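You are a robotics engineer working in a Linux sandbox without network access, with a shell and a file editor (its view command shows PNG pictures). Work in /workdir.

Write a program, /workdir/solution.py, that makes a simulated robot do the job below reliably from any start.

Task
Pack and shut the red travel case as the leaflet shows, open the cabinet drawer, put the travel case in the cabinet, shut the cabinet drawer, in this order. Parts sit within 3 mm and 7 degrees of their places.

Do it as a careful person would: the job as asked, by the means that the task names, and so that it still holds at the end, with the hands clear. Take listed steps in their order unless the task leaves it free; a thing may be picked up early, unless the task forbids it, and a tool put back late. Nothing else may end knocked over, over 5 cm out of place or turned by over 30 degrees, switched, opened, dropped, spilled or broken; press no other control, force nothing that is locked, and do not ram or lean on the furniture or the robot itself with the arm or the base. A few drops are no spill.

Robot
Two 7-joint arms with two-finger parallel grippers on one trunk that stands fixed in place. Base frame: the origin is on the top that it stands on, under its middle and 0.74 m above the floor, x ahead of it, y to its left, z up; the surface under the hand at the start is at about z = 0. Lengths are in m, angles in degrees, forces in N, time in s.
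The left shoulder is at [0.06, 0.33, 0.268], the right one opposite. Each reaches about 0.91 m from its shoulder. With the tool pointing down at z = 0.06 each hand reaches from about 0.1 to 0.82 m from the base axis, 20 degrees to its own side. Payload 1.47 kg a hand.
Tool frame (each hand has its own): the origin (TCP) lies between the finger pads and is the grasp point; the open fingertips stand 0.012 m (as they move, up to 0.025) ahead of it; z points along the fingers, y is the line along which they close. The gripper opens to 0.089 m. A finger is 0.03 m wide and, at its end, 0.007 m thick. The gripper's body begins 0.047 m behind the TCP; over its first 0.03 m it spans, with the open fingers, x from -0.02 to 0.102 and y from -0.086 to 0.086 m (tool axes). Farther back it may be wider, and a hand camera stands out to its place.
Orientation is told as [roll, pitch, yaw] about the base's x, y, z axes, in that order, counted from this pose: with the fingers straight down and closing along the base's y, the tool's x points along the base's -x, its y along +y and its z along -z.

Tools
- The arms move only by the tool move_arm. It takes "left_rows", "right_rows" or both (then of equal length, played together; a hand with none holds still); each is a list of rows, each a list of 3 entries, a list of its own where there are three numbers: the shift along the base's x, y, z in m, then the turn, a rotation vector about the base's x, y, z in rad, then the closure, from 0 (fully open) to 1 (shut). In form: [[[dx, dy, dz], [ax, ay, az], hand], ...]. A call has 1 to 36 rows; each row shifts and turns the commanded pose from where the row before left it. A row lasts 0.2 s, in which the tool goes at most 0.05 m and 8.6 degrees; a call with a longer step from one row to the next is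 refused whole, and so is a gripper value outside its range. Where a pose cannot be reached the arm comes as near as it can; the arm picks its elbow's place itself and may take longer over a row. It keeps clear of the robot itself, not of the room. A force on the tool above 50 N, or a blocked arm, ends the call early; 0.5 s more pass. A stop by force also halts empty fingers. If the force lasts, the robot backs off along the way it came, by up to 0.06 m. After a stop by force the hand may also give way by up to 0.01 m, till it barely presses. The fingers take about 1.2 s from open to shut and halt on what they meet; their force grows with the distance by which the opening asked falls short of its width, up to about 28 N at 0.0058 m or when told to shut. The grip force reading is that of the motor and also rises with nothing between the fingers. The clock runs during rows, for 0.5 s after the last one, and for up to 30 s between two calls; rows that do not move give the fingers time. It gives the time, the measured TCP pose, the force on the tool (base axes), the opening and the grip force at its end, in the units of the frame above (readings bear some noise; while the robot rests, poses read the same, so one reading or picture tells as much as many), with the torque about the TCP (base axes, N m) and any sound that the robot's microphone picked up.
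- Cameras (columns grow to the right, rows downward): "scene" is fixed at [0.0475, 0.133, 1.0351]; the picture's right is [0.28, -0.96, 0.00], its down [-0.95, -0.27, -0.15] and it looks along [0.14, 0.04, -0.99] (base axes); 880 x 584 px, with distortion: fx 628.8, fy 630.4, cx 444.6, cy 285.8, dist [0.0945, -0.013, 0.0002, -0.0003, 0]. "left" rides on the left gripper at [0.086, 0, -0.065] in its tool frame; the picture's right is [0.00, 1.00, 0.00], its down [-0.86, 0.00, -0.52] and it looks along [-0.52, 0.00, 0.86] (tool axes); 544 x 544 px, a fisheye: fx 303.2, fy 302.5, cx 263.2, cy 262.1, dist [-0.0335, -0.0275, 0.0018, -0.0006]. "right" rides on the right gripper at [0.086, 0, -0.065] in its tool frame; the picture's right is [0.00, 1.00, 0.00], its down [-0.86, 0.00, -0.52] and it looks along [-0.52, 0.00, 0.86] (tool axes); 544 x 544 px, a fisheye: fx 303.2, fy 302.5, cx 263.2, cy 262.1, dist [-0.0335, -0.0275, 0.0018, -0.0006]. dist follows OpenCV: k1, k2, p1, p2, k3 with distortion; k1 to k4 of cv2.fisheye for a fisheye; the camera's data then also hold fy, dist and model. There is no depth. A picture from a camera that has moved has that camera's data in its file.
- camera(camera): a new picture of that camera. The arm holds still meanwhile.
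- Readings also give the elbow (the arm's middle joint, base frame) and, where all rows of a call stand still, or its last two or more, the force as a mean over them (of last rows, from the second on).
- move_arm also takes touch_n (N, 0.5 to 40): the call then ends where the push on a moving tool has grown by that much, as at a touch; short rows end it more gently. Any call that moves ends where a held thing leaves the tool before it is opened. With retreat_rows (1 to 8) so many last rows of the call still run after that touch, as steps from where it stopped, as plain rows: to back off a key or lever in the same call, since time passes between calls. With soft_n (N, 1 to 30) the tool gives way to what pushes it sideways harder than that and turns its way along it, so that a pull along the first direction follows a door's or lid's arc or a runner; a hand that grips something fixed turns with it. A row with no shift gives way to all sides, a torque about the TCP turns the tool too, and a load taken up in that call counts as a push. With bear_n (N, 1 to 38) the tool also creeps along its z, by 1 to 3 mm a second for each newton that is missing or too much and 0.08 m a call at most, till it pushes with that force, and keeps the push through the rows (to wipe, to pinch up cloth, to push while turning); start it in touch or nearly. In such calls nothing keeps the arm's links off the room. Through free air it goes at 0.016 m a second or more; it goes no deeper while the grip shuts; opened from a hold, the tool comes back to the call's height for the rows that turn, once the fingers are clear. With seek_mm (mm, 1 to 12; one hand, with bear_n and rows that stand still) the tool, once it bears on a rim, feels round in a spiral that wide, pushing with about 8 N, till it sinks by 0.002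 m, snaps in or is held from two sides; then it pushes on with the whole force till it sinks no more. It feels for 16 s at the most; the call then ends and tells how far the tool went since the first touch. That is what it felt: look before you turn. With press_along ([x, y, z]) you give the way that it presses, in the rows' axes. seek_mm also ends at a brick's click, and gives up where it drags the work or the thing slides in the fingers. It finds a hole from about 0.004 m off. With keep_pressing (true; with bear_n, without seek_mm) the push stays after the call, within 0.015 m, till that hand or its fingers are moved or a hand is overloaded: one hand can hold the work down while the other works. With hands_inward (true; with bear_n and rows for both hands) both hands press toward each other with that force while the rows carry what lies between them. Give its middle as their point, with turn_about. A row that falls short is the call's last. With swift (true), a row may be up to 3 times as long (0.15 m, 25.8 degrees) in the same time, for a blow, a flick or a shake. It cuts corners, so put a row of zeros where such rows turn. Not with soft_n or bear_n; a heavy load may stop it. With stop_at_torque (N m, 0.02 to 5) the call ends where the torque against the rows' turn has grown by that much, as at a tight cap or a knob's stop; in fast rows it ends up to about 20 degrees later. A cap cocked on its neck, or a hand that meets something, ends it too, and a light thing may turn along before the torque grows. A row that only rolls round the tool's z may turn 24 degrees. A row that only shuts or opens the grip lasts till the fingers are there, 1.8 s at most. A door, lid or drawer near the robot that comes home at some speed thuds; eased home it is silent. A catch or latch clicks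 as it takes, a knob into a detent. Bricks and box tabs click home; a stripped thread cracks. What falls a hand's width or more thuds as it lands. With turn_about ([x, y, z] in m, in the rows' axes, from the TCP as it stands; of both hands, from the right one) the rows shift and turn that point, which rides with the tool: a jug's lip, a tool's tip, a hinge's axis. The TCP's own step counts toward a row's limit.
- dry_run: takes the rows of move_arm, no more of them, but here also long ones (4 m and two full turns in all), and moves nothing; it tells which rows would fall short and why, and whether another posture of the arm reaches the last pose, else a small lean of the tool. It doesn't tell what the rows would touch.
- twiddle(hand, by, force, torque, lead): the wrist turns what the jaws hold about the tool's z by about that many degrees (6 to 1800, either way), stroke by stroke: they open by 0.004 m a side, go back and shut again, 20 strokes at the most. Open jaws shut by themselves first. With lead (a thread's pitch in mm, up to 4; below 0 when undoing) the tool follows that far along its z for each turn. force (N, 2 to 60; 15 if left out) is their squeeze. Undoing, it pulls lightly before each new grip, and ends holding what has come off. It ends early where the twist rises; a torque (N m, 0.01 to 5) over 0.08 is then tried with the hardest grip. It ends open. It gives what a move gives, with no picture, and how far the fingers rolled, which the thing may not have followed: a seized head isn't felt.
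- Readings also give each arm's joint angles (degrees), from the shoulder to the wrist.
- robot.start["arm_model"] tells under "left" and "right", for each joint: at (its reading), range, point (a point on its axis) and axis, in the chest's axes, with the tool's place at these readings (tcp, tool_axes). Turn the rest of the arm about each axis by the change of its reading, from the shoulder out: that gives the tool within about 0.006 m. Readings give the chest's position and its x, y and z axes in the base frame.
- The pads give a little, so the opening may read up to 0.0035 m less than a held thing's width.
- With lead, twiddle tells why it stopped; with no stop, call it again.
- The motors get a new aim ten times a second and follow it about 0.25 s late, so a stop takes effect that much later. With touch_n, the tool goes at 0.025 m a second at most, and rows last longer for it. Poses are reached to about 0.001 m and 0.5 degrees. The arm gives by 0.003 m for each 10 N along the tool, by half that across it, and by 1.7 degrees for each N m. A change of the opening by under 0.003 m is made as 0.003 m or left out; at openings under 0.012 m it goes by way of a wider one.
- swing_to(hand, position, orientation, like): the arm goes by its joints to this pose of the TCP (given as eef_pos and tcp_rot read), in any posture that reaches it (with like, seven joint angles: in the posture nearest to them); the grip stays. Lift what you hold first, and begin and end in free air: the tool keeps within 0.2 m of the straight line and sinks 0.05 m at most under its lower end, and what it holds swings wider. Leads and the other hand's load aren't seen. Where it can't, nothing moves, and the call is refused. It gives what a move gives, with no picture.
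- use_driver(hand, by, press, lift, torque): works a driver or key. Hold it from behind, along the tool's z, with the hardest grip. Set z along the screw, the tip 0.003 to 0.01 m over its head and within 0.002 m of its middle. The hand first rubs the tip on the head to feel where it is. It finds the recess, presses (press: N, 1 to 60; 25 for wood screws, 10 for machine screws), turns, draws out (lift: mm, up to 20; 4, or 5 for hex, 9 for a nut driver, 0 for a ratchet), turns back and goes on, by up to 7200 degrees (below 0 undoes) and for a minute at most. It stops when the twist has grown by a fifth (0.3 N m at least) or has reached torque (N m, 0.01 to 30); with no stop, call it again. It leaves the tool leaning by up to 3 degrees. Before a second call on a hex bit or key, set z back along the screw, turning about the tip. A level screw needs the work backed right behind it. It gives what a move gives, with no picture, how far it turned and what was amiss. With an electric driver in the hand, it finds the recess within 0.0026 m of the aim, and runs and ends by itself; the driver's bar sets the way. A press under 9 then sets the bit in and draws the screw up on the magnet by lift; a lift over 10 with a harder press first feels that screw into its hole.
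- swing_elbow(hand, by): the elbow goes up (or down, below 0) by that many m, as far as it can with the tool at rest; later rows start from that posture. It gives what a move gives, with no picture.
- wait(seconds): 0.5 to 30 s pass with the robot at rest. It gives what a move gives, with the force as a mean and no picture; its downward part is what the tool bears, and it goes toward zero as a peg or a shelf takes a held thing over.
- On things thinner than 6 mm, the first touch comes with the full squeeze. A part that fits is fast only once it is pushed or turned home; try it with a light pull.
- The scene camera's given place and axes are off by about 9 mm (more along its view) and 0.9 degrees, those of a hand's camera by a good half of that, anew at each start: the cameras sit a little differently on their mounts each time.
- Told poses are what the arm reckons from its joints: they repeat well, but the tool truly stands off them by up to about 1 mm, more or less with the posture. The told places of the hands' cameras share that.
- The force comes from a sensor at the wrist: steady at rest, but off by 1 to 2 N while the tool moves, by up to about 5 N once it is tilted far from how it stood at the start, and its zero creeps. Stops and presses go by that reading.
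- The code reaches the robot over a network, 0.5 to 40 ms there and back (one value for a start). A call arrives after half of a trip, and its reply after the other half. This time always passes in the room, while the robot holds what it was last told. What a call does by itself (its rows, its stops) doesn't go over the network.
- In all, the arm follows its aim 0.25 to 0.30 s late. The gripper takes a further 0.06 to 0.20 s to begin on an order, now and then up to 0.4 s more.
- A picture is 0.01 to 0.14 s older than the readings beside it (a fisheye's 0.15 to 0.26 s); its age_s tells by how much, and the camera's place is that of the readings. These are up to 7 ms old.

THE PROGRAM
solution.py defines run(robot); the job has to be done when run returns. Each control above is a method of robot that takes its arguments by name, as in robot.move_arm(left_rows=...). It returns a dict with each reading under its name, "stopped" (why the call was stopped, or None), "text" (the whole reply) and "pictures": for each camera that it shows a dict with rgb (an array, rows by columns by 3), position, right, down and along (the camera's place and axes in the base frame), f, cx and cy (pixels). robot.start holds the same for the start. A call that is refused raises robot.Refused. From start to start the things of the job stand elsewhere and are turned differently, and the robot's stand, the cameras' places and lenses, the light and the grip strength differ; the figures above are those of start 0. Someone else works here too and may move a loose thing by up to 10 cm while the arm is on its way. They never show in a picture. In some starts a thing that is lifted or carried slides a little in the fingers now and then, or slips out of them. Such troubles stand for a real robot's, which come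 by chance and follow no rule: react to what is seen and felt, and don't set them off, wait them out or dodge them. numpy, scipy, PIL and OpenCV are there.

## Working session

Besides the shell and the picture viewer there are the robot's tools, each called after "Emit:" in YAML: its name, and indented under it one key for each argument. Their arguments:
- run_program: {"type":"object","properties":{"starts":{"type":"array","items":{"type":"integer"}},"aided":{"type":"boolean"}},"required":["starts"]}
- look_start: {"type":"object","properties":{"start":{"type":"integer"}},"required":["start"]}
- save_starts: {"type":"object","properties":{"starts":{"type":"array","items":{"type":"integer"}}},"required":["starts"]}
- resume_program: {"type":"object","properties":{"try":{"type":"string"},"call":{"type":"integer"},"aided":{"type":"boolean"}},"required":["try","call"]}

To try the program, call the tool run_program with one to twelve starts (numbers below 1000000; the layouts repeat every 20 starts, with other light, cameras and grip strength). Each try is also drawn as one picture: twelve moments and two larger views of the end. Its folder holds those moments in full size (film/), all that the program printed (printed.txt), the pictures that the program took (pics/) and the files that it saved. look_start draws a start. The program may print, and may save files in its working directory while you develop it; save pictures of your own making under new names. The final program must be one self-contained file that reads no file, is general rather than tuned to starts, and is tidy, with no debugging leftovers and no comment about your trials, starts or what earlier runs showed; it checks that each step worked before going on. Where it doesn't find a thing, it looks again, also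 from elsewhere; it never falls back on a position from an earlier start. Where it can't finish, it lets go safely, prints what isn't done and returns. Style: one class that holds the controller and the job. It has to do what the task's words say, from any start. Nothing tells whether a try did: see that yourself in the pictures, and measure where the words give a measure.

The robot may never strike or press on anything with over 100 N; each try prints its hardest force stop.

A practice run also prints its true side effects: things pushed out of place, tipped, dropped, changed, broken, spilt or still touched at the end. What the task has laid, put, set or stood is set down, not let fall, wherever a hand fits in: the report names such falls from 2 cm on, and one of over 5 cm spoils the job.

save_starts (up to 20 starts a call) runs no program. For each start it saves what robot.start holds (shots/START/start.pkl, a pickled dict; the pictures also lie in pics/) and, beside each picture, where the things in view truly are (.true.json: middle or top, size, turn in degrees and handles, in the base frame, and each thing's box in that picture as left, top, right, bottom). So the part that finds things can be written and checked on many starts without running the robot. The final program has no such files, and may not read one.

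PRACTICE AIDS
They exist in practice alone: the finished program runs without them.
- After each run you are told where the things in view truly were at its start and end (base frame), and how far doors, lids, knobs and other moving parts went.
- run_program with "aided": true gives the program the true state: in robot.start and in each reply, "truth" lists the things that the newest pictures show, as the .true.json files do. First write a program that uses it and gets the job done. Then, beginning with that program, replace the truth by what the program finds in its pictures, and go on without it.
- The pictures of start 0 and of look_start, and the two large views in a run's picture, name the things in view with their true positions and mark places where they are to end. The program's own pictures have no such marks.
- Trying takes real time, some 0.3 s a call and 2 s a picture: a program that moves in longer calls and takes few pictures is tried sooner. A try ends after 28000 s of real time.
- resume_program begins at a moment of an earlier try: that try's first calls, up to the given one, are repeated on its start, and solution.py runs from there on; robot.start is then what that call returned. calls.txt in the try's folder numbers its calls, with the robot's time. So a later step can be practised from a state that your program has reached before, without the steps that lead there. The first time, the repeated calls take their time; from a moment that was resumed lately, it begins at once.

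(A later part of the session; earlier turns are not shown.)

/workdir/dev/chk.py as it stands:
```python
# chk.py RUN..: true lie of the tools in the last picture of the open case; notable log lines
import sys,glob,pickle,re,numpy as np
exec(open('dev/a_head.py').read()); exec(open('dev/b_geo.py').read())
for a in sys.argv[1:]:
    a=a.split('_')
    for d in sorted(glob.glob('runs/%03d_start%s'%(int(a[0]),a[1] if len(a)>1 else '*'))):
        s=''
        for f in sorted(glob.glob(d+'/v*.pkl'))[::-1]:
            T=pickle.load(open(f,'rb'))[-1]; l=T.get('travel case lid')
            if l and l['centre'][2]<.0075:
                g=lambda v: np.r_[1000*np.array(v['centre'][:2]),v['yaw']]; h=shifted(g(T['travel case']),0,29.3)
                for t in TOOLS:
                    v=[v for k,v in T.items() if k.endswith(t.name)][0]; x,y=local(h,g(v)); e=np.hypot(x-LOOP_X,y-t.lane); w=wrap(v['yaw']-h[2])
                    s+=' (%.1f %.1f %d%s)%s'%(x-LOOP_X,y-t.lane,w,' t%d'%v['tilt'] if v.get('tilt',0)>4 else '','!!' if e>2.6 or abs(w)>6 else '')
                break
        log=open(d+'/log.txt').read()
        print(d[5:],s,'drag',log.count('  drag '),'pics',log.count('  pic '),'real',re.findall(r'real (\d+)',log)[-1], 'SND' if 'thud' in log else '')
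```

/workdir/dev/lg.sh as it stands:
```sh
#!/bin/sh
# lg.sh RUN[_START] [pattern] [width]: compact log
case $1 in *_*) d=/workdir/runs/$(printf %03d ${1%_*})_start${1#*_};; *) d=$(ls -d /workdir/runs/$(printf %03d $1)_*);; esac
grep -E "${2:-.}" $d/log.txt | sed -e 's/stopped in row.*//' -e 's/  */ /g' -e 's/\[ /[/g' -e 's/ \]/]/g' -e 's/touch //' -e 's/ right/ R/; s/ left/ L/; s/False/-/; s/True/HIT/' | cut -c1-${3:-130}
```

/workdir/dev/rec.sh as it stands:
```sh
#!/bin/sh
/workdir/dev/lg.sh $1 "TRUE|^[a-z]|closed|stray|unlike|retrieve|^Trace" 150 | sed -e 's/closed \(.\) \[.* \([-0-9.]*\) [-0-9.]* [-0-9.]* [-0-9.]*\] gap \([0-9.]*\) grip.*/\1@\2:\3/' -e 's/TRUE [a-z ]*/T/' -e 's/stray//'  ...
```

Emit:
run_program:
  starts: [40,42,43,46,48,50,51,52,53,54,58,59]
  aided: true

```text
start 40: the program ran to its end; ended at 1028 s after 698 calls; force stops 0; side effects: none; picture: runs/073_start40/film.png
truly, at the start (base frame, m): travel case middle [0.162, 0.135, 0.007], turned 154.0 degrees; knurled cuticle pusher middle [0.143, -0.052, 0.02], turned -118.0 degrees; brass ear pick middle [0.228, -0.097, 0.02], turned -118.0 degrees; pocket nail file middle [0.172, -0.067, 0.02], turned -118.0 degrees; fingernail clipper middle [0.115, -0.037, 0.021], turned -118.0 degrees; slant tweezers middle [0.256, -0.112, 0.021], turned -118.0 degrees; toenail clipper middle [0.2, -0.082, 0.022], turned -118.0 degrees; cabinet drawer middle [0.366, 0.438, 0.034], slid to 0.0 (shut 0.0, open 0.135); one drawer cabinet middle [0.394, 0.429, 0.046], turned -108.0 degrees; manicure leaflet middle [0.57, 0.03, 0.133], turned -88.0 degrees; toenail clipper elastic middle [0.188, 0.139, 0.008], slid to -0.0 (shut 0.0, open 0.004); slant tweezers elastic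 middle [0.181, 0.124, 0.007], slid to -0.0 (shut 0.0, open 0.004); fingernail clipper elastic middle [0.174, 0.11, 0.007], slid to -0.0 (shut 0.0, open 0.004); pocket nail file elastic middle [0.163, 0.088, 0.009], slid to -0.0 (shut 0.0, open 0.004); brass ear pick elastic middle [0.156, 0.073, 0.009], slid to -0.0 (shut 0.0, open 0.004); tool rest middle [0.186, -0.074, 0.009], turned -118.0 degrees
truly, at the end (base frame, m): cabinet drawer middle [0.366, 0.438, 0.034], slid to 0.0 (shut 0.0, open 0.135); one drawer cabinet middle [0.393, 0.429, 0.046], turned -108.0 degrees
truly, parts that move: cabinet drawer slides from 0 (shut) to 135 (open) mm: 0 at the start, 0 to 135 on the way, 0 at the end; toenail clipper elastic slides from 0 (shut) to 4 (open) mm: -0 at the start, -0 to 0.4 on the way, 0.3 at the end; slant tweezers elastic slides from 0 (shut) to 4 (open) mm: -0 at the start, -0 to 0.5 on the way, 0.4 at the end; fingernail clipper elastic slides from 0 (shut) to 4 (open) mm: -0 at the start, -0 to 0.4 on the way, 0.3 at the end; pocket nail file elastic slides from 0 (shut) to 4 (open) mm: -0 at the start, -0 to 0.3 on the way, 0.3 at the end; brass ear pick elastic slides from 0 (shut) to 4 (open) mm: -0 at the start, -0 to 0.3 on the way, 0.3 at the end; knurled cuticle pusher elastic slides from 0 (shut) to 4 (open) mm: -0 at the start, -0 to 0.3 on the way, 0.3 at the end; travel case lid turns from 0 (shut) to 180 (open) degrees: 180 at the start, -0 to 181 on the way, -0 at the end
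shut the case: the right arm stopped: out of reach
Done.

start 42: the program ran to its end; ended at 953 s after 594 calls; force stops 0; side effects: none; picture: runs/073_start42/film.png
truly, at the start (base frame, m): travel case middle [0.295, 0.043, 0.007], turned 86.0 degrees; knurled cuticle pusher middle [0.264, -0.227, 0.02], turned -81.0 degrees; brass ear pick middle [0.359, -0.212, 0.02], turned -81.0 degrees; pocket nail file middle [0.296, -0.222, 0.02], turned -81.0 degrees; fingernail clipper middle [0.233, -0.232, 0.021], turned -81.0 degrees; slant tweezers middle [0.391, -0.206, 0.021], turned -81.0 degrees; toenail clipper middle [0.327, -0.217, 0.022], turned -81.0 degrees; cabinet drawer middle [0.37, 0.321, 0.034], slid to 0.0 (shut 0.0, open 0.135); one drawer cabinet middle [0.396, 0.309, 0.046], turned -115.0 degrees; manicure leaflet middle [0.611, -0.136, 0.133], turned -90.0 degrees; toenail clipper elastic middle [0.309, 0.02, 0.008], slid to -0.0 (shut 0.0, open 0.004); slant tweezers elastic middle [0.292, 0.021, 0.007], slid to -0.0 (shut 0.0, open 0.004); fingernail clipper elastic middle [0.276, 0.022, 0.007], slid to -0.0 (shut 0.0, open 0.004); pocket nail file elastic middle [0.252, 0.024, 0.009], slid to -0.0 (shut 0.0, open 0.004); tool rest middle [0.312, -0.219, 0.009], turned -81.0 degrees; brass ear pick elastic middle [0.236, 0.025, 0.009], slid to -0.0 (shut 0.0, open 0.004)
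truly, at the end (base frame, m): cabinet drawer middle [0.369, 0.321, 0.034], slid to -0.0 (shut 0.0, open 0.135); one drawer cabinet middle [0.396, 0.309, 0.046], turned -115.0 degrees
truly, parts that move: cabinet drawer slides from 0 (shut) to 135 (open) mm: 0 at the start, 0 to 135 on the way, -0 at the end; toenail clipper elastic slides from 0 (shut) to 4 (open) mm: -0 at the start, -0 to 0.5 on the way, 0.4 at the end; slant tweezers elastic slides from 0 (shut) to 4 (open) mm: -0 at the start, -0 to 0.5 on the way, 0.4 at the end; fingernail clipper elastic slides from 0 (shut) to 4 (open) mm: -0 at the start, -0 to 0.4 on the way, 0.3 at the end; pocket nail file elastic slides from 0 (shut) to 4 (open) mm: -0 at the start, -0 to 0.3 on the way, 0.3 at the end; brass ear pick elastic slides from 0 (shut) to 4 (open) mm: -0 at the start, -0 to 0.3 on the way, 0.3 at the end; knurled cuticle pusher elastic slides from 0 (shut) to 4 (open) mm: -0 at the start, -0 to 0.3 on the way, 0.3 at the end; travel case lid turns from 0 (shut) to 180 (open) degrees: 180 at the start, -0 to 181 on the way, -0 at the end
Done.

start 43: the program ran to its end; ended at 1078 s after 746 calls; force stops 0; side effects: none; picture: runs/073_start43/film.png
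truly, at the start (base frame, m): travel case middle [0.315, 0.017, 0.007], turned 7.0 degrees; knurled cuticle pusher middle [0.314, -0.146, 0.02], turned -121.0 degrees; brass ear pick middle [0.396, -0.196, 0.02], turned -121.0 degrees; pocket nail file middle [0.341, -0.163, 0.02], turned -121.0 degrees; fingernail clipper middle [0.286, -0.129, 0.021], turned -121.0 degrees; slant tweezers middle [0.423, -0.213, 0.021], turned -121.0 degrees; toenail clipper middle [0.368, -0.179, 0.022], turned -121.0 degrees; cabinet drawer middle [0.47, 0.379, 0.034], slid to 0.0 (shut 0.0, open 0.135); one drawer cabinet middle [0.498, 0.382, 0.046], turned -84.0 degrees; manicure leaflet middle [0.603, -0.065, 0.133], turned -94.0 degrees; tool rest middle [0.355, -0.171, 0.009], turned -121.0 degrees; toenail clipper elastic middle [0.296, -0.001, 0.008], slid to -0.0 (shut 0.0, open 0.004); slant tweezers elastic middle [0.294, 0.016, 0.007], slid to -0.0 (shut 0.0, open 0.004); fingernail clipper elastic middle [0.292, 0.031, 0.007], slid to -0.0 (shut 0.0, open 0.004); knurled cuticle pusher elastic middle [0.285, 0.089, 0.009], slid to -0.0 (shut 0.0, open 0.004); travel case lid middle [0.309, 0.075, 0.004], turned to 180.0 degrees (shut 0.0, open 180.0)
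truly, at the end (base frame, m): travel case middle [0.467, 0.378, 0.03], turned -84.0 degrees; cabinet drawer middle [0.47, 0.379, 0.034], slid to -0.0 (shut 0.0, open 0.135); travel case lid middle [0.467, 0.378, 0.046], turned to -0.0 degrees (shut 0.0, open 180.0); one drawer cabinet middle [0.498, 0.382, 0.046], turned -84.0 degrees
truly, parts that move: cabinet drawer slides from 0 (shut) to 135 (open) mm: 0 at the start, 0 to 135 on the way, -0 at the end; toenail clipper elastic slides from 0 (shut) to 4 (open) mm: -0 at the start, -0 to 0.4 on the way, 0.3 at the end; slant tweezers elastic slides from 0 (shut) to 4 (open) mm: -0 at the start, -0 to 0.5 on the way, 0.4 at the end; fingernail clipper elastic slides from 0 (shut) to 4 (open) mm: -0 at the start, -0 to 0.5 on the way, 0.4 at the end; knurled cuticle pusher elastic slides from 0 (shut) to 4 (open) mm: -0 at the start, -0 to 0.3 on the way, 0.3 at the end; travel case lid turns from 0 (shut) to 180 (open) degrees: 180 at the start, -0 to 181 on the way, -0 at the end; brass ear pick elastic slides from 0 (shut) to 4 (open) mm: -0 at the start, -0 to 0.3 on the way, 0.3 at the end; pocket nail file elastic slides from 0 (shut) to 4 (open) mm: -0 at the start, -0 to 0.3 on the way, 0.3 at the end
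Done.

start 46: the program ran to its end; ended at 1233 s after 801 calls; force stops 0; side effects: none; picture: runs/073_start46/film.png
truly, at the start (base frame, m): travel case middle [0.406, -0.07, 0.007], turned -4.0 degrees; knurled cuticle pusher middle [0.311, -0.305, 0.02], turned -81.0 degrees; brass ear pick middle [0.406, -0.29, 0.02], turned -81.0 degrees; pocket nail file middle [0.342, -0.3, 0.02], turned -81.0 degrees; fingernail clipper middle [0.279, -0.31, 0.021], turned -81.0 degrees; slant tweezers middle [0.437, -0.285, 0.021], turned -81.0 degrees; toenail clipper middle [0.374, -0.295, 0.022], turned -81.0 degrees; cabinet drawer middle [0.367, 0.246, 0.034], slid to 0.0 (shut 0.0, open 0.135); manicure leaflet middle [0.628, -0.228, 0.133], turned -96.0 degrees; one drawer cabinet middle [0.391, 0.23, 0.046], turned -124.0 degrees; tool rest middle [0.358, -0.297, 0.009], turned -81.0 degrees; knurled cuticle pusher elastic middle [0.389, 0.006, 0.009], slid to -0.0 (shut 0.0, open 0.004); brass ear pick elastic middle [0.388, -0.011, 0.009], slid to -0.0 (shut 0.0, open 0.004); toenail clipper elastic middle [0.383, -0.084, 0.008], slid to -0.0 (shut 0.0, open 0.004); pocket nail file elastic middle [0.387, -0.027, 0.009], slid to -0.0 (shut 0.0, open 0.004); travel case lid middle [0.41, -0.012, 0.004], turned to 180.0 degrees (shut 0.0, open 180.0)
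truly, at the end (base frame, m): cabinet drawer middle [0.366, 0.246, 0.034], slid to 0.0 (shut 0.0, open 0.135)
truly, parts that move: cabinet drawer slides from 0 (shut) to 135 (open) mm: 0 at the start, 0 to 135 on the way, 0 at the end; knurled cuticle pusher elastic slides from 0 (shut) to 4 (open) mm: -0 at the start, -0 to 0.3 on the way, 0.3 at the end; brass ear pick elastic slides from 0 (shut) to 4 (open) mm: -0 at the start, -0 to 0.3 on the way, 0.3 at the end; toenail clipper elastic slides from 0 (shut) to 4 (open) mm: -0 at the start, -0 to 0.4 on the way, 0.3 at the end; pocket nail file elastic slides from 0 (shut) to 4 (open) mm: -0 at the start, -0 to 0.3 on the way, 0.3 at the end; travel case lid turns from 0 (shut) to 180 (open) degrees: 180 at the start, -0 to 181 on the way, -0 at the end; fingernail clipper elastic slides from 0 (shut) to 4 (open) mm: -0 at the start, -0 to 0.6 on the way, 0.4 at the end; slant tweezers elastic slides from 0 (shut) to 4 (open) mm: -0 at the start, -0 to 0.5 on the way, 0.4 at the end
Done.

start 48: the program ran to its end; ended at 1002 s after 634 calls; force stops 0; side effects: none; picture: runs/073_start48/film.png
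truly, at the start (base frame, m): travel case middle [0.304, -0.028, 0.007], turned -74.0 degrees; knurled cuticle pusher middle [0.235, -0.201, 0.02], turned -83.0 degrees; brass ear pick middle [0.33, -0.189, 0.02], turned -83.0 degrees; pocket nail file middle [0.266, -0.197, 0.02], turned -83.0 degrees; fingernail clipper middle [0.203, -0.205, 0.021], turned -83.0 degrees; slant tweezers middle [0.362, -0.185, 0.021], turned -83.0 degrees; toenail clipper middle [0.298, -0.193, 0.022], turned -83.0 degrees; cabinet drawer middle [0.401, 0.362, 0.034], slid to 0.0 (shut 0.0, open 0.135); manicure leaflet middle [0.534, -0.071, 0.133], turned -81.0 degrees; knurled cuticle pusher elastic middle [0.37, 0.013, 0.009], slid to -0.0 (shut 0.0, open 0.004); travel case lid middle [0.36, -0.012, 0.004], turned to 180.0 degrees (shut 0.0, open 180.0); brass ear pick elastic middle [0.354, 0.009, 0.009], slid to -0.0 (shut 0.0, open 0.004); one drawer cabinet middle [0.429, 0.356, 0.046], turned -102.0 degrees; pocket nail file elastic middle [0.338, 0.004, 0.009], slid to -0.0 (shut 0.0, open 0.004); fingernail clipper elastic middle [0.315, -0.002, 0.007], slid to -0.0 (shut 0.0, open 0.004); slant tweezers elastic middle [0.299, -0.006, 0.007], slid to -0.0 (shut 0.0, open 0.004)
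truly, at the end (base frame, m): cabinet drawer middle [0.401, 0.361, 0.034], slid to 0.0 (shut 0.0, open 0.135); one drawer cabinet middle [0.429, 0.356, 0.046], turned -101.0 degrees
truly, parts that move: cabinet drawer slides from 0 (shut) to 135 (open) mm: 0 at the start, 0 to 135 on the way, 0 at the end; knurled cuticle pusher elastic slides from 0 (shut) to 4 (open) mm: -0 at the start, -0 to 0.3 on the way, 0.3 at the end; travel case lid turns from 0 (shut) to 180 (open) degrees: 180 at the start, -0 to 181 on the way, -0 at the end; brass ear pick elastic slides from 0 (shut) to 4 (open) mm: -0 at the start, -0 to 0.3 on the way, 0.3 at the end; pocket nail file elastic slides from 0 (shut) to 4 (open) mm: -0 at the start, -0 to 0.3 on the way, 0.3 at the end; fingernail clipper elastic slides from 0 (shut) to 4 (open) mm: -0 at the start, -0 to 0.4 on the way, 0.3 at the end; slant tweezers elastic slides from 0 (shut) to 4 (open) mm: -0 at the start, -0 to 0.4 on the way, 0.4 at the end; toenail clipper elastic slides from 0 (shut) to 4 (open) mm: -0 at the start, -0 to 0.4 on the way, 0.4 at the end
Done.

start 50: the program ran to its end; ended at 1295 s after 913 calls; force stops 0; side effects: none; picture: runs/073_start50/film.png
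truly, at the start (base frame, m): travel case middle [0.414, -0.084, 0.007], turned 6.0 degrees; knurled cuticle pusher middle [0.348, -0.182, 0.02], turned -95.0 degrees; brass ear pick middle [0.444, -0.191, 0.02], turned -95.0 degrees; pocket nail file middle [0.38, -0.185, 0.02], turned -95.0 degrees; fingernail clipper middle [0.317, -0.179, 0.021], turned -95.0 degrees; slant tweezers middle [0.476, -0.194, 0.021], turned -95.0 degrees; toenail clipper middle [0.412, -0.188, 0.022], turned -95.0 degrees; cabinet drawer middle [0.378, 0.232, 0.034], slid to 0.0 (shut 0.0, open 0.135); one drawer cabinet middle [0.407, 0.232, 0.046], turned -90.0 degrees; tool rest middle [0.396, -0.186, 0.009], turned -95.0 degrees; toenail clipper elastic middle [0.394, -0.102, 0.008], slid to -0.0 (shut 0.0, open 0.004); manicure leaflet middle [0.632, -0.146, 0.133], turned -92.0 degrees; slant tweezers elastic middle [0.392, -0.085, 0.007], slid to -0.0 (shut 0.0, open 0.004); fingernail clipper elastic middle [0.39, -0.069, 0.007], slid to -0.0 (shut 0.0, open 0.004); pocket nail file elastic middle [0.388, -0.045, 0.009], slid to -0.0 (shut 0.0, open 0.004); brass ear pick elastic middle [0.386, -0.029, 0.009], slid to -0.0 (shut 0.0, open 0.004)
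truly, at the end (base frame, m): cabinet drawer middle [0.378, 0.232, 0.034], slid to 0.0 (shut 0.0, open 0.135)
truly, parts that move: cabinet drawer slides from 0 (shut) to 135 (open) mm: 0 at the start, 0 to 135 on the way, 0 at the end; toenail clipper elastic slides from 0 (shut) to 4 (open) mm: -0 at the start, -0 to 0.5 on the way, 0.4 at the end; slant tweezers elastic slides from 0 (shut) to 4 (open) mm: -0 at the start, -0 to 0.5 on the way, 0.4 at the end; fingernail clipper elastic slides from 0 (shut) to 4 (open) mm: -0 at the start, -0 to 0.4 on the way, 0.3 at the end; pocket nail file elastic slides from 0 (shut) to 4 (open) mm: -0 at the start, -0 to 0.3 on the way, 0.3 at the end; brass ear pick elastic slides from 0 (shut) to 4 (open) mm: -0 at the start, -0 to 0.3 on the way, 0.3 at the end; knurled cuticle pusher elastic slides from 0 (shut) to 4 (open) mm: -0 at the start, -0 to 0.3 on the way, 0.3 at the end; travel case lid turns from 0 (shut) to 180 (open) degrees: 180 at the start, -0 to 181 on the way, -0 at the end
pack the cuticle pusher: the right arm stopped: stopped in row 6 (right hand): the held thing left the tool; the commanded pose is now the measured one
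pack the cuticle pusher: the grip missed the cuticle pusher
pack the cuticle pusher: the right arm stopped: stopped in row 16 (right hand): the held thing left the tool; the commanded pose is now the measured one
Done.

start 51: the program ran to its end; ended at 1083 s after 707 calls; force stops 0; side effects: none; picture: runs/073_start51/film.png
truly, at the start (base frame, m): travel case middle [0.321, -0.062, 0.007], turned -41.0 degrees; knurled cuticle pusher middle [0.181, -0.222, 0.02], turned -96.0 degrees; brass ear pick middle [0.276, -0.232, 0.02], turned -96.0 degrees; pocket nail file middle [0.213, -0.225, 0.02], turned -96.0 degrees; fingernail clipper middle [0.149, -0.219, 0.021], turned -96.0 degrees; slant tweezers middle [0.308, -0.235, 0.021], turned -96.0 degrees; toenail clipper middle [0.244, -0.228, 0.022], turned -96.0 degrees; cabinet drawer middle [0.384, 0.248, 0.034], slid to 0.0 (shut 0.0, open 0.135); manicure leaflet middle [0.581, -0.174, 0.133], turned -79.0 degrees; one drawer cabinet middle [0.411, 0.256, 0.046], turned -73.0 degrees; knurled cuticle pusher elastic middle [0.353, 0.009, 0.009], slid to -0.0 (shut 0.0, open 0.004); tool rest middle [0.228, -0.227, 0.009], turned -96.0 degrees; brass ear pick elastic middle [0.342, -0.004, 0.009], slid to -0.0 (shut 0.0, open 0.004); pocket nail file elastic middle [0.332, -0.016, 0.009], slid to -0.0 (shut 0.0, open 0.004); travel case lid middle [0.359, -0.018, 0.004], turned to 180.0 degrees (shut 0.0, open 180.0); fingernail clipper elastic middle [0.316, -0.035, 0.007], slid to -0.0 (shut 0.0, open 0.004)
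truly, at the end (base frame, m): cabinet drawer middle [0.384, 0.248, 0.034], slid to 0.0 (shut 0.0, open 0.135)
truly, parts that move: cabinet drawer slides from 0 (shut) to 135 (open) mm: 0 at the start, 0 to 135 on the way, 0 at the end; knurled cuticle pusher elastic slides from 0 (shut) to 4 (open) mm: -0 at the start, -0 to 0.3 on the way, 0.3 at the end; brass ear pick elastic slides from 0 (shut) to 4 (open) mm: -0 at the start, -0 to 0.3 on the way, 0.3 at the end; pocket nail file elastic slides from 0 (shut) to 4 (open) mm: -0 at the start, -0 to 0.3 on the way, 0.3 at the end; travel case lid turns from 0 (shut) to 180 (open) degrees: 180 at the start, -0 to 181 on the way, -0 at the end; fingernail clipper elastic slides from 0 (shut) to 4 (open) mm: -0 at the start, -0 to 0.3 on the way, 0.2 at the end; slant tweezers elastic slides from 0 (shut) to 4 (open) mm: -0 at the start, -0 to 0.5 on the way, 0.4 at the end; toenail clipper elastic slides from 0 (shut) to 4 (open) mm: -0 at the start, -0 to 0.4 on the way, 0.3 at the end
Done.

start 52: the program ran to its end; ended at 1292 s after 832 calls; force stops 0; side effects: none; picture: runs/073_start52/film.png
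truly, at the start (base frame, m): travel case middle [0.395, -0.098, 0.007], turned -122.0 degrees; knurled cuticle pusher middle [0.308, -0.299, 0.02], turned -82.0 degrees; brass ear pick middle [0.403, -0.286, 0.02], turned -82.0 degrees; pocket nail file middle [0.34, -0.294, 0.02], turned -82.0 degrees; fingernail clipper middle [0.276, -0.303, 0.021], turned -82.0 degrees; slant tweezers middle [0.435, -0.281, 0.021], turned -82.0 degrees; toenail clipper middle [0.372, -0.29, 0.022], turned -82.0 degrees; cabinet drawer middle [0.427, 0.239, 0.034], slid to 0.0 (shut 0.0, open 0.135); one drawer cabinet middle [0.452, 0.225, 0.046], turned -119.0 degrees; toenail clipper elastic middle [0.394, -0.071, 0.008], slid to -0.0 (shut 0.0, open 0.004); slant tweezers elastic middle [0.408, -0.08, 0.007], slid to -0.0 (shut 0.0, open 0.004); fingernail clipper elastic middle [0.421, -0.088, 0.007], slid to -0.0 (shut 0.0, open 0.004); pocket nail file elastic middle [0.442, -0.101, 0.009], slid to -0.0 (shut 0.0, open 0.004); travel case lid middle [0.445, -0.128, 0.004], turned to 180.0 degrees (shut 0.0, open 180.0); brass ear pick elastic middle [0.456, -0.11, 0.009], slid to -0.0 (shut 0.0, open 0.004); manicure leaflet middle [0.609, -0.163, 0.133], turned -92.0 degrees
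truly, at the end (base frame, m): cabinet drawer middle [0.426, 0.238, 0.034], slid to 0.0 (shut 0.0, open 0.135)
truly, parts that move: cabinet drawer slides from 0 (shut) to 135 (open) mm: 0 at the start, 0 to 135 on the way, 0 at the end; toenail clipper elastic slides from 0 (shut) to 4 (open) mm: -0 at the start, -0 to 0.4 on the way, 0.3 at the end; slant tweezers elastic slides from 0 (shut) to 4 (open) mm: -0 at the start, -0 to 0.5 on the way, 0.4 at the end; fingernail clipper elastic slides from 0 (shut) to 4 (open) mm: -0 at the start, -0 to 0.4 on the way, 0.2 at the end; pocket nail file elastic slides from 0 (shut) to 4 (open) mm: -0 at the start, -0 to 0.3 on the way, 0.3 at the end; travel case lid turns from 0 (shut) to 180 (open) degrees: 180 at the start, -0 to 181 on the way, -0 at the end; brass ear pick elastic slides from 0 (shut) to 4 (open) mm: -0 at the start, -0 to 0.3 on the way, 0.3 at the end; knurled cuticle pusher elastic slides from 0 (shut) to 4 (open) mm: -0 at the start, -0 to 0.3 on the way, 0.3 at the end
Done.

start 53: the program ran to its end; ended at 1340 s after 899 calls; force stops 0; side effects: none; picture: runs/073_start53/film.png
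truly, at the start (base frame, m): travel case middle [0.217, -0.016, 0.007], turned 0.0 degrees; knurled cuticle pusher middle [0.36, -0.211, 0.02], turned -95.0 degrees; brass ear pick middle [0.456, -0.22, 0.02], turned -95.0 degrees; pocket nail file middle [0.392, -0.214, 0.02], turned -95.0 degrees; fingernail clipper middle [0.328, -0.208, 0.021], turned -95.0 degrees; slant tweezers middle [0.488, -0.222, 0.021], turned -95.0 degrees; toenail clipper middle [0.424, -0.217, 0.022], turned -95.0 degrees; cabinet drawer middle [0.388, 0.283, 0.034], slid to 0.0 (shut 0.0, open 0.135); one drawer cabinet middle [0.416, 0.288, 0.046], turned -80.0 degrees; manicure leaflet middle [0.643, -0.111, 0.133], turned -95.0 degrees; tool rest middle [0.408, -0.215, 0.009], turned -95.0 degrees; toenail clipper elastic middle [0.195, -0.032, 0.008], slid to -0.0 (shut 0.0, open 0.004); slant tweezers elastic middle [0.195, -0.015, 0.007], slid to -0.0 (shut 0.0, open 0.004); fingernail clipper elastic middle [0.195, 0.001, 0.007], slid to -0.0 (shut 0.0, open 0.004); travel case lid middle [0.217, 0.042, 0.004], turned to 180.0 degrees (shut 0.0, open 180.0); pocket nail file elastic middle [0.195, 0.025, 0.009], slid to -0.0 (shut 0.0, open 0.004)
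truly, at the end (base frame, m): cabinet drawer middle [0.387, 0.283, 0.034], slid to 0.0 (shut 0.0, open 0.135)
truly, parts that move: cabinet drawer slides from 0 (shut) to 135 (open) mm: 0 at the start, 0 to 135 on the way, 0 at the end; toenail clipper elastic slides from 0 (shut) to 4 (open) mm: -0 at the start, -0 to 0.5 on the way, 0.4 at the end; slant tweezers elastic slides from 0 (shut) to 4 (open) mm: -0 at the start, -0 to 0.5 on the way, 0.4 at the end; fingernail clipper elastic slides from 0 (shut) to 4 (open) mm: -0 at the start, -0 to 0.4 on the way, 0.3 at the end; travel case lid turns from 0 (shut) to 180 (open) degrees: 180 at the start, -0 to 181 on the way, -0 at the end; pocket nail file elastic slides from 0 (shut) to 4 (open) mm: -0 at the start, -0 to 0.3 on the way, 0.3 at the end; knurled cuticle pusher elastic slides from 0 (shut) to 4 (open) mm: -0 at the start, -0 to 0.3 on the way, 0.3 at the end; brass ear pick elastic slides from 0 (shut) to 4 (open) mm: -0 at the start, -0 to 0.3 on the way, 0.3 at the end
Done.

start 54: the program ran to its end; ended at 1300 s after 847 calls; force stops 0; side effects: none; picture: runs/073_start54/film.png
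truly, at the start (base frame, m): travel case middle [0.437, -0.074, 0.007], turned 136.0 degrees; knurled cuticle pusher middle [0.399, -0.261, 0.02], turned -126.0 degrees; brass ear pick middle [0.477, -0.317, 0.02], turned -126.0 degrees; pocket nail file middle [0.425, -0.28, 0.02], turned -126.0 degrees; fingernail clipper middle [0.374, -0.242, 0.021], turned -126.0 degrees; slant tweezers middle [0.503, -0.336, 0.021], turned -126.0 degrees; toenail clipper middle [0.451, -0.298, 0.022], turned -126.0 degrees; cabinet drawer middle [0.41, 0.275, 0.034], slid to 0.0 (shut 0.0, open 0.135); tool rest middle [0.438, -0.289, 0.009], turned -126.0 degrees; knurled cuticle pusher elastic middle [0.401, -0.143, 0.009], slid to -0.0 (shut 0.0, open 0.004); brass ear pick elastic middle [0.412, -0.131, 0.009], slid to -0.0 (shut 0.0, open 0.004); pocket nail file elastic middle [0.424, -0.119, 0.009], slid to -0.0 (shut 0.0, open 0.004); travel case lid middle [0.397, -0.116, 0.004], turned to 180.0 degrees (shut 0.0, open 180.0); fingernail clipper elastic middle [0.441, -0.102, 0.007], slid to -0.0 (shut 0.0, open 0.004); slant tweezers elastic middle [0.452, -0.09, 0.007], slid to -0.0 (shut 0.0, open 0.004); toenail clipper elastic middle [0.464, -0.079, 0.008], slid to -0.0 (shut 0.0, open 0.004)
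truly, at the end (base frame, m): travel case middle [0.408, 0.275, 0.03], turned -94.0 degrees; cabinet drawer middle [0.41, 0.275, 0.034], slid to -0.0 (shut 0.0, open 0.135)
truly, parts that move: cabinet drawer slides from 0 (shut) to 135 (open) mm: 0 at the start, 0 to 135 on the way, -0 at the end; knurled cuticle pusher elastic slides from 0 (shut) to 4 (open) mm: -0 at the start, -0 to 0.3 on the way, 0.3 at the end; brass ear pick elastic slides from 0 (shut) to 4 (open) mm: -0 at the start, -0 to 0.3 on the way, 0.3 at the end; pocket nail file elastic slides from 0 (shut) to 4 (open) mm: -0 at the start, -0 to 0.3 on the way, 0.3 at the end; travel case lid turns from 0 (shut) to 180 (open) degrees: 180 at the start, -0 to 181 on the way, -0 at the end; fingernail clipper elastic slides from 0 (shut) to 4 (open) mm: -0 at the start, -0 to 0.3 on the way, 0.2 at the end; slant tweezers elastic slides from 0 (shut) to 4 (open) mm: -0 at the start, -0 to 0.5 on the way, 0.4 at the end; toenail clipper elastic slides from 0 (shut) to 4 (open) mm: -0 at the start, -0 to 0.3 on the way, 0.2 at the end
Done.

start 58: the program ran to its end; ended at 1471 s after 934 calls; force stops 0; side effects: none; picture: runs/073_start58/film.png
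truly, at the start (base frame, m): travel case middle [0.162, -0.029, 0.007], turned 146.0 degrees; knurled cuticle pusher middle [0.118, -0.198, 0.02], turned -88.0 degrees; brass ear pick middle [0.214, -0.195, 0.02], turned -88.0 degrees; pocket nail file middle [0.15, -0.197, 0.02], turned -88.0 degrees; fingernail clipper middle [0.086, -0.199, 0.021], turned -88.0 degrees; slant tweezers middle [0.246, -0.194, 0.021], turned -88.0 degrees; toenail clipper middle [0.182, -0.196, 0.022], turned -88.0 degrees; cabinet drawer middle [0.329, 0.202, 0.034], slid to 0.0 (shut 0.0, open 0.135); one drawer cabinet middle [0.358, 0.199, 0.046], turned -97.0 degrees; manicure leaflet middle [0.534, -0.217, 0.133], turned -97.0 degrees; tool rest middle [0.166, -0.196, 0.009], turned -88.0 degrees; pocket nail file elastic middle [0.157, -0.076, 0.009], slid to -0.0 (shut 0.0, open 0.004); fingernail clipper elastic middle [0.171, -0.055, 0.007], slid to -0.0 (shut 0.0, open 0.004); slant tweezers elastic middle [0.18, -0.042, 0.007], slid to -0.0 (shut 0.0, open 0.004); toenail clipper elastic middle [0.189, -0.028, 0.008], slid to -0.0 (shut 0.0, open 0.004); brass ear pick elastic middle [0.148, -0.089, 0.009], slid to -0.0 (shut 0.0, open 0.004)
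truly, at the end (base frame, m): cabinet drawer middle [0.333, 0.204, 0.034], slid to -0.0 (shut 0.0, open 0.135)
truly, parts that move: cabinet drawer slides from 0 (shut) to 135 (open) mm: 0 at the start, 0 to 135 on the way, -0 at the end; pocket nail file elastic slides from 0 (shut) to 4 (open) mm: -0 at the start, -0 to 0.3 on the way, 0.3 at the end; fingernail clipper elastic slides from 0 (shut) to 4 (open) mm: -0 at the start, -0 to 0.4 on the way, 0.2 at the end; slant tweezers elastic slides from 0 (shut) to 4 (open) mm: -0 at the start, -0 to 0.4 on the way, 0.4 at the end; toenail clipper elastic slides from 0 (shut) to 4 (open) mm: -0 at the start, -0 to 0.4 on the way, 0.3 at the end; brass ear pick elastic slides from 0 (shut) to 4 (open) mm: -0 at the start, -0 to 0.3 on the way, 0.3 at the end; knurled cuticle pusher elastic slides from 0 (shut) to 4 (open) mm: -0 at the start, -0 to 0.3 on the way, 0.3 at the end; travel case lid turns from 0 (shut) to 180 (open) degrees: 180 at the start, -0 to 181 on the way, -0 at the end
Done.

start 59: the program ran to its end; ended at 1176 s after 780 calls; force stops 0; side effects: none; picture: runs/073_start59/film.png
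truly, at the start (base frame, m): travel case middle [0.27, -0.119, 0.007], turned -21.0 degrees; knurled cuticle pusher middle [0.213, -0.263, 0.02], turned -86.0 degrees; brass ear pick middle [0.309, -0.256, 0.02], turned -86.0 degrees; pocket nail file middle [0.245, -0.261, 0.02], turned -86.0 degrees; fingernail clipper middle [0.181, -0.266, 0.021], turned -86.0 degrees; slant tweezers middle [0.341, -0.254, 0.021], turned -86.0 degrees; toenail clipper middle [0.277, -0.259, 0.022], turned -86.0 degrees; cabinet drawer middle [0.436, 0.198, 0.034], slid to 0.0 (shut 0.0, open 0.135); manicure leaflet middle [0.54, -0.189, 0.133], turned -78.0 degrees; tool rest middle [0.261, -0.26, 0.009], turned -86.0 degrees; one drawer cabinet middle [0.465, 0.197, 0.046], turned -93.0 degrees; knurled cuticle pusher elastic middle [0.276, -0.042, 0.009], slid to -0.0 (shut 0.0, open 0.004); travel case lid middle [0.29, -0.065, 0.004], turned to 180.0 degrees (shut 0.0, open 180.0); brass ear pick elastic middle [0.27, -0.057, 0.009], slid to -0.0 (shut 0.0, open 0.004); pocket nail file elastic middle [0.264, -0.072, 0.009], slid to -0.0 (shut 0.0, open 0.004); toenail clipper elastic middle [0.243, -0.126, 0.008], slid to -0.0 (shut 0.0, open 0.004)
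truly, at the end (base frame, m): cabinet drawer middle [0.435, 0.198, 0.034], slid to -0.0 (shut 0.0, open 0.135)
truly, parts that move: cabinet drawer slides from 0 (shut) to 135 (open) mm: 0 at the start, 0 to 135 on the way, -0 at the end; knurled cuticle pusher elastic slides from 0 (shut) to 4 (open) mm: -0 at the start, -0 to 0.3 on the way, 0.3 at the end; travel case lid turns from 0 (shut) to 180 (open) degrees: 180 at the start, -0 to 181 on the way, -0 at the end; brass ear pick elastic slides from 0 (shut) to 4 (open) mm: -0 at the start, -0 to 0.3 on the way, 0.3 at the end; pocket nail file elastic slides from 0 (shut) to 4 (open) mm: -0 at the start, -0 to 0.3 on the way, 0.3 at the end; toenail clipper elastic slides from 0 (shut) to 4 (open) mm: -0 at the start, -0 to 0.5 on the way, 0.4 at the end; fingernail clipper elastic slides from 0 (shut) to 4 (open) mm: -0 at the start, -0 to 0.4 on the way, 0.3 at the end; slant tweezers elastic slides from 0 (shut) to 4 (open) mm: -0 at the start, -0 to 0.5 on the way, 0.4 at the end
Done.
```

```bash
cd /workdir && python dev/chk.py 73 && dev/rec.sh 73_50 | head -60 && wc -l dev/*.py | tail -30
```

```text
073_start40  (2.1 0.7 0) (1.8 -1.2 -2) (1.5 -0.2 0) (1.1 0.3 0) (1.2 -1.3 0) (0.8 -1.5 -1) drag 0 pics 74 real 685 
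073_start42  (-0.9 -0.4 -1) (-0.4 -1.5 -1) (-1.5 -0.0 1) (0.3 -0.8 0) (0.5 -1.1 1) (0.7 -0.6 0) drag 0 pics 66 real 612 SND
073_start43  (-0.3 0.4 0) (1.7 -0.7 0) (-0.2 1.5 2) (0.3 -0.8 0) (0.4 0.3 0) (0.7 -0.6 -1) drag 0 pics 77 real 727 
073_start46  (-0.9 0.8 -3) (2.9 -1.6 0)!! (1.3 0.6 1) (0.0 -1.2 0) (1.5 -0.7 0) (2.2 -0.8 1) drag 0 pics 84 real 800 
073_start48  (1.8 0.4 -3) (1.5 -0.9 0) (-0.7 0.1 1) (0.8 -0.4 0) (0.2 -1.6 0) (1.2 -1.1 -1) drag 0 pics 71 real 635 SND
073_start50  (-1.5 0.0 -1) (0.9 -1.7 1) (-1.1 -0.2 2) (0.4 -0.9 0) (-0.4 -1.8 0) (0.2 -0.9 1) drag 0 pics 106 real 838 
073_start51  (-1.8 1.4 1) (1.7 -0.8 -1) (0.5 1.4 0) (2.0 0.5 0) (0.3 -0.6 0) (0.0 -0.1 -1) drag 0 pics 73 real 698 
073_start52  (1.4 0.0 -1) (1.1 -1.3 0) (1.2 1.0 1) (1.8 -0.6 0) (0.3 -1.2 0) (0.6 0.1 1) drag 0 pics 86 real 799 
073_start53  (1.3 0.2 -2) (0.7 -1.1 0) (-0.1 0.5 0) (0.7 -0.4 0) (-1.4 -0.9 0) (0.7 -0.9 0) drag 0 pics 90 real 857 
073_start54  (0.4 -0.4 -1) (1.9 -1.9 0)!! (0.7 0.1 2) (2.7 -1.4 1)!! (2.9 -1.0 1)!! (1.6 -0.4 0) drag 0 pics 86 real 802 
073_start58  (-0.3 0.7 0) (1.1 -0.7 1) (0.1 0.5 3) (0.7 0.1 0) (-0.1 -0.9 0) (1.4 -0.2 0) drag 1 pics 91 real 874 SND
073_start59  (1.0 1.4 0) (1.1 -0.7 -1) (-0.8 0.7 0) (1.4 -1.1 0) (0.1 0.1 0) (1.4 -0.2 -1) drag 0 pics 81 real 767 SND
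 R@33.9:6.8 R@81.1:0.0 T[348. -182. 20.] -95.0 tilt 0 u 0.000 R@43.1:5.9 
pack the cuticle pusher: the R arm stopped: T[293. -159. 12.] -72.0 tilt 15 R@81.4:0.0 100 [258. -65.1 -110.2 0. 0.] 0.33 10 [257.5 -64.3 -109.3 0. 0.] 0.30 T[293. -159. 12.] -72.0 tilt 15 R@38.2:0.0 
pack the cuticle pusher: the grip missed the cuticle pusher T[293. -159. 12.] -72.0 tilt 15 R@81.8:0.0 100 [251. -104. -111.3 0. 0.] 0.23 100 [293.2 -159.2 -73.3 9.1 0.2] 0.31 10 [292.2 -158.1 -73.2 8.1 0.3] 0.45 T[293. -159. 12.] -72.0 tilt 15 R@33.4:5.9 
pack the cuticle pusher: the R arm stopped: T[354. -39. 2.] -67.0 tilt 0 R@82.:0.0 100 [352.4 -37. -66.8 0. 0.] 0.36 10 [353.7 -36.8 -66.1 0. 0.] 0.57 T[354. -39. 2.] -67.0 tilt 0 R@25.4:5.9 retrieve - T[346. -184. 20.] -95.0 tilt 0 u 0.051 R@43.:5.9 R@47.2:0.0 T[443. -190. 20.] -95.0 tilt 0 u 0.000 R@41.6:5.3 R@46.:0.0 T[380. -184. 20.] -95.0 tilt 0 u 0.000 R@42.:9.3 R@46.3:0.0 T[317. -178. 21.] -97.0 tilt 0 u 0.000 R@45.8:9.9 R@45.3:0.0 T[411. -187. 22.] -95.0 tilt 0 u 0.000 R@46.2:12.1 R@44.8:0.0 T[475. -193. 21.] -95.0 tilt 0 u 0.000 R@42.9:7.7 R@45.1:0.0 R@33.8:6.8 R@37.6:2.5 L@53.7:22.3 L@87.1:11.5 R@30.3:56.1 R@88.9:11.5 L@55.2:21.7 
  1638 dev/main.py
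    59 dev/plan0.py
    18 dev/plan1.py
     6 dev/rs.py
    18 dev/sh.py
   124 dev/shim.py
    80 dev/stray.py
     6 dev/sub.py
    18 dev/t1.py
    20 dev/t10.py
     8 dev/t11.py
    14 dev/t12.py
    17 dev/t13.py
    14 dev/t14.py
    22 dev/t15.py
    16 dev/t2.py
     6 dev/t3.py
     7 dev/t4.py
    10 dev/t5.py
    16 dev/t6.py
    22 dev/t7.py
    21 dev/t8.py
     8 dev/t9.py
    10 dev/two.py
    43 dev/vis.py
    13 dev/x_casedrop.py
    11 dev/x_drop.py
    16 dev/x_droptest.py
     9 dev/x_pics.py
  4533 total
```

```bash
cd /workdir && cat dev/chk.py
```

```text
# chk.py RUN..: true lie of the tools in the last picture of the open case; notable log lines
import sys,glob,pickle,re,numpy as np
exec(open('dev/a_head.py').read()); exec(open('dev/b_geo.py').read())
for a in sys.argv[1:]:
    a=a.split('_')
    for d in sorted(glob.glob('runs/%03d_start%s'%(int(a[0]),a[1] if len(a)>1 else '*'))):
        s=''
        for f in sorted(glob.glob(d+'/v*.pkl'))[::-1]:
            T=pickle.load(open(f,'rb'))[-1]; l=T.get('travel case lid')
            if l and l['centre'][2]<.0075:
                g=lambda v: np.r_[1000*np.array(v['centre'][:2]),v['yaw']]; h=shifted(g(T['travel case']),0,29.3)
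                for t in TOOLS:
                    v=[v for k,v in T.items() if k.endswith(t.name)][0]; x,y=local(h,g(v)); e=np.hypot(x-LOOP_X,y-t.lane); w=wrap(v['yaw']-h[2])
                    s+=' (%.1f %.1f %d%s)%s'%(x-LOOP_X,y-t.lane,w,' t%d'%v['tilt'] if v.get('tilt',0)>4 else '','!!' if e>2.6 or abs(w)>6 else '')
                break
        log=open(d+'/log.txt').read()
        print(d[5:],s,'drag',log.count('  drag '),'pics',log.count('  pic '),'real',re.findall(r'real (\d+)',log)[-1], 'SND' if 'thud' in log else '')
```

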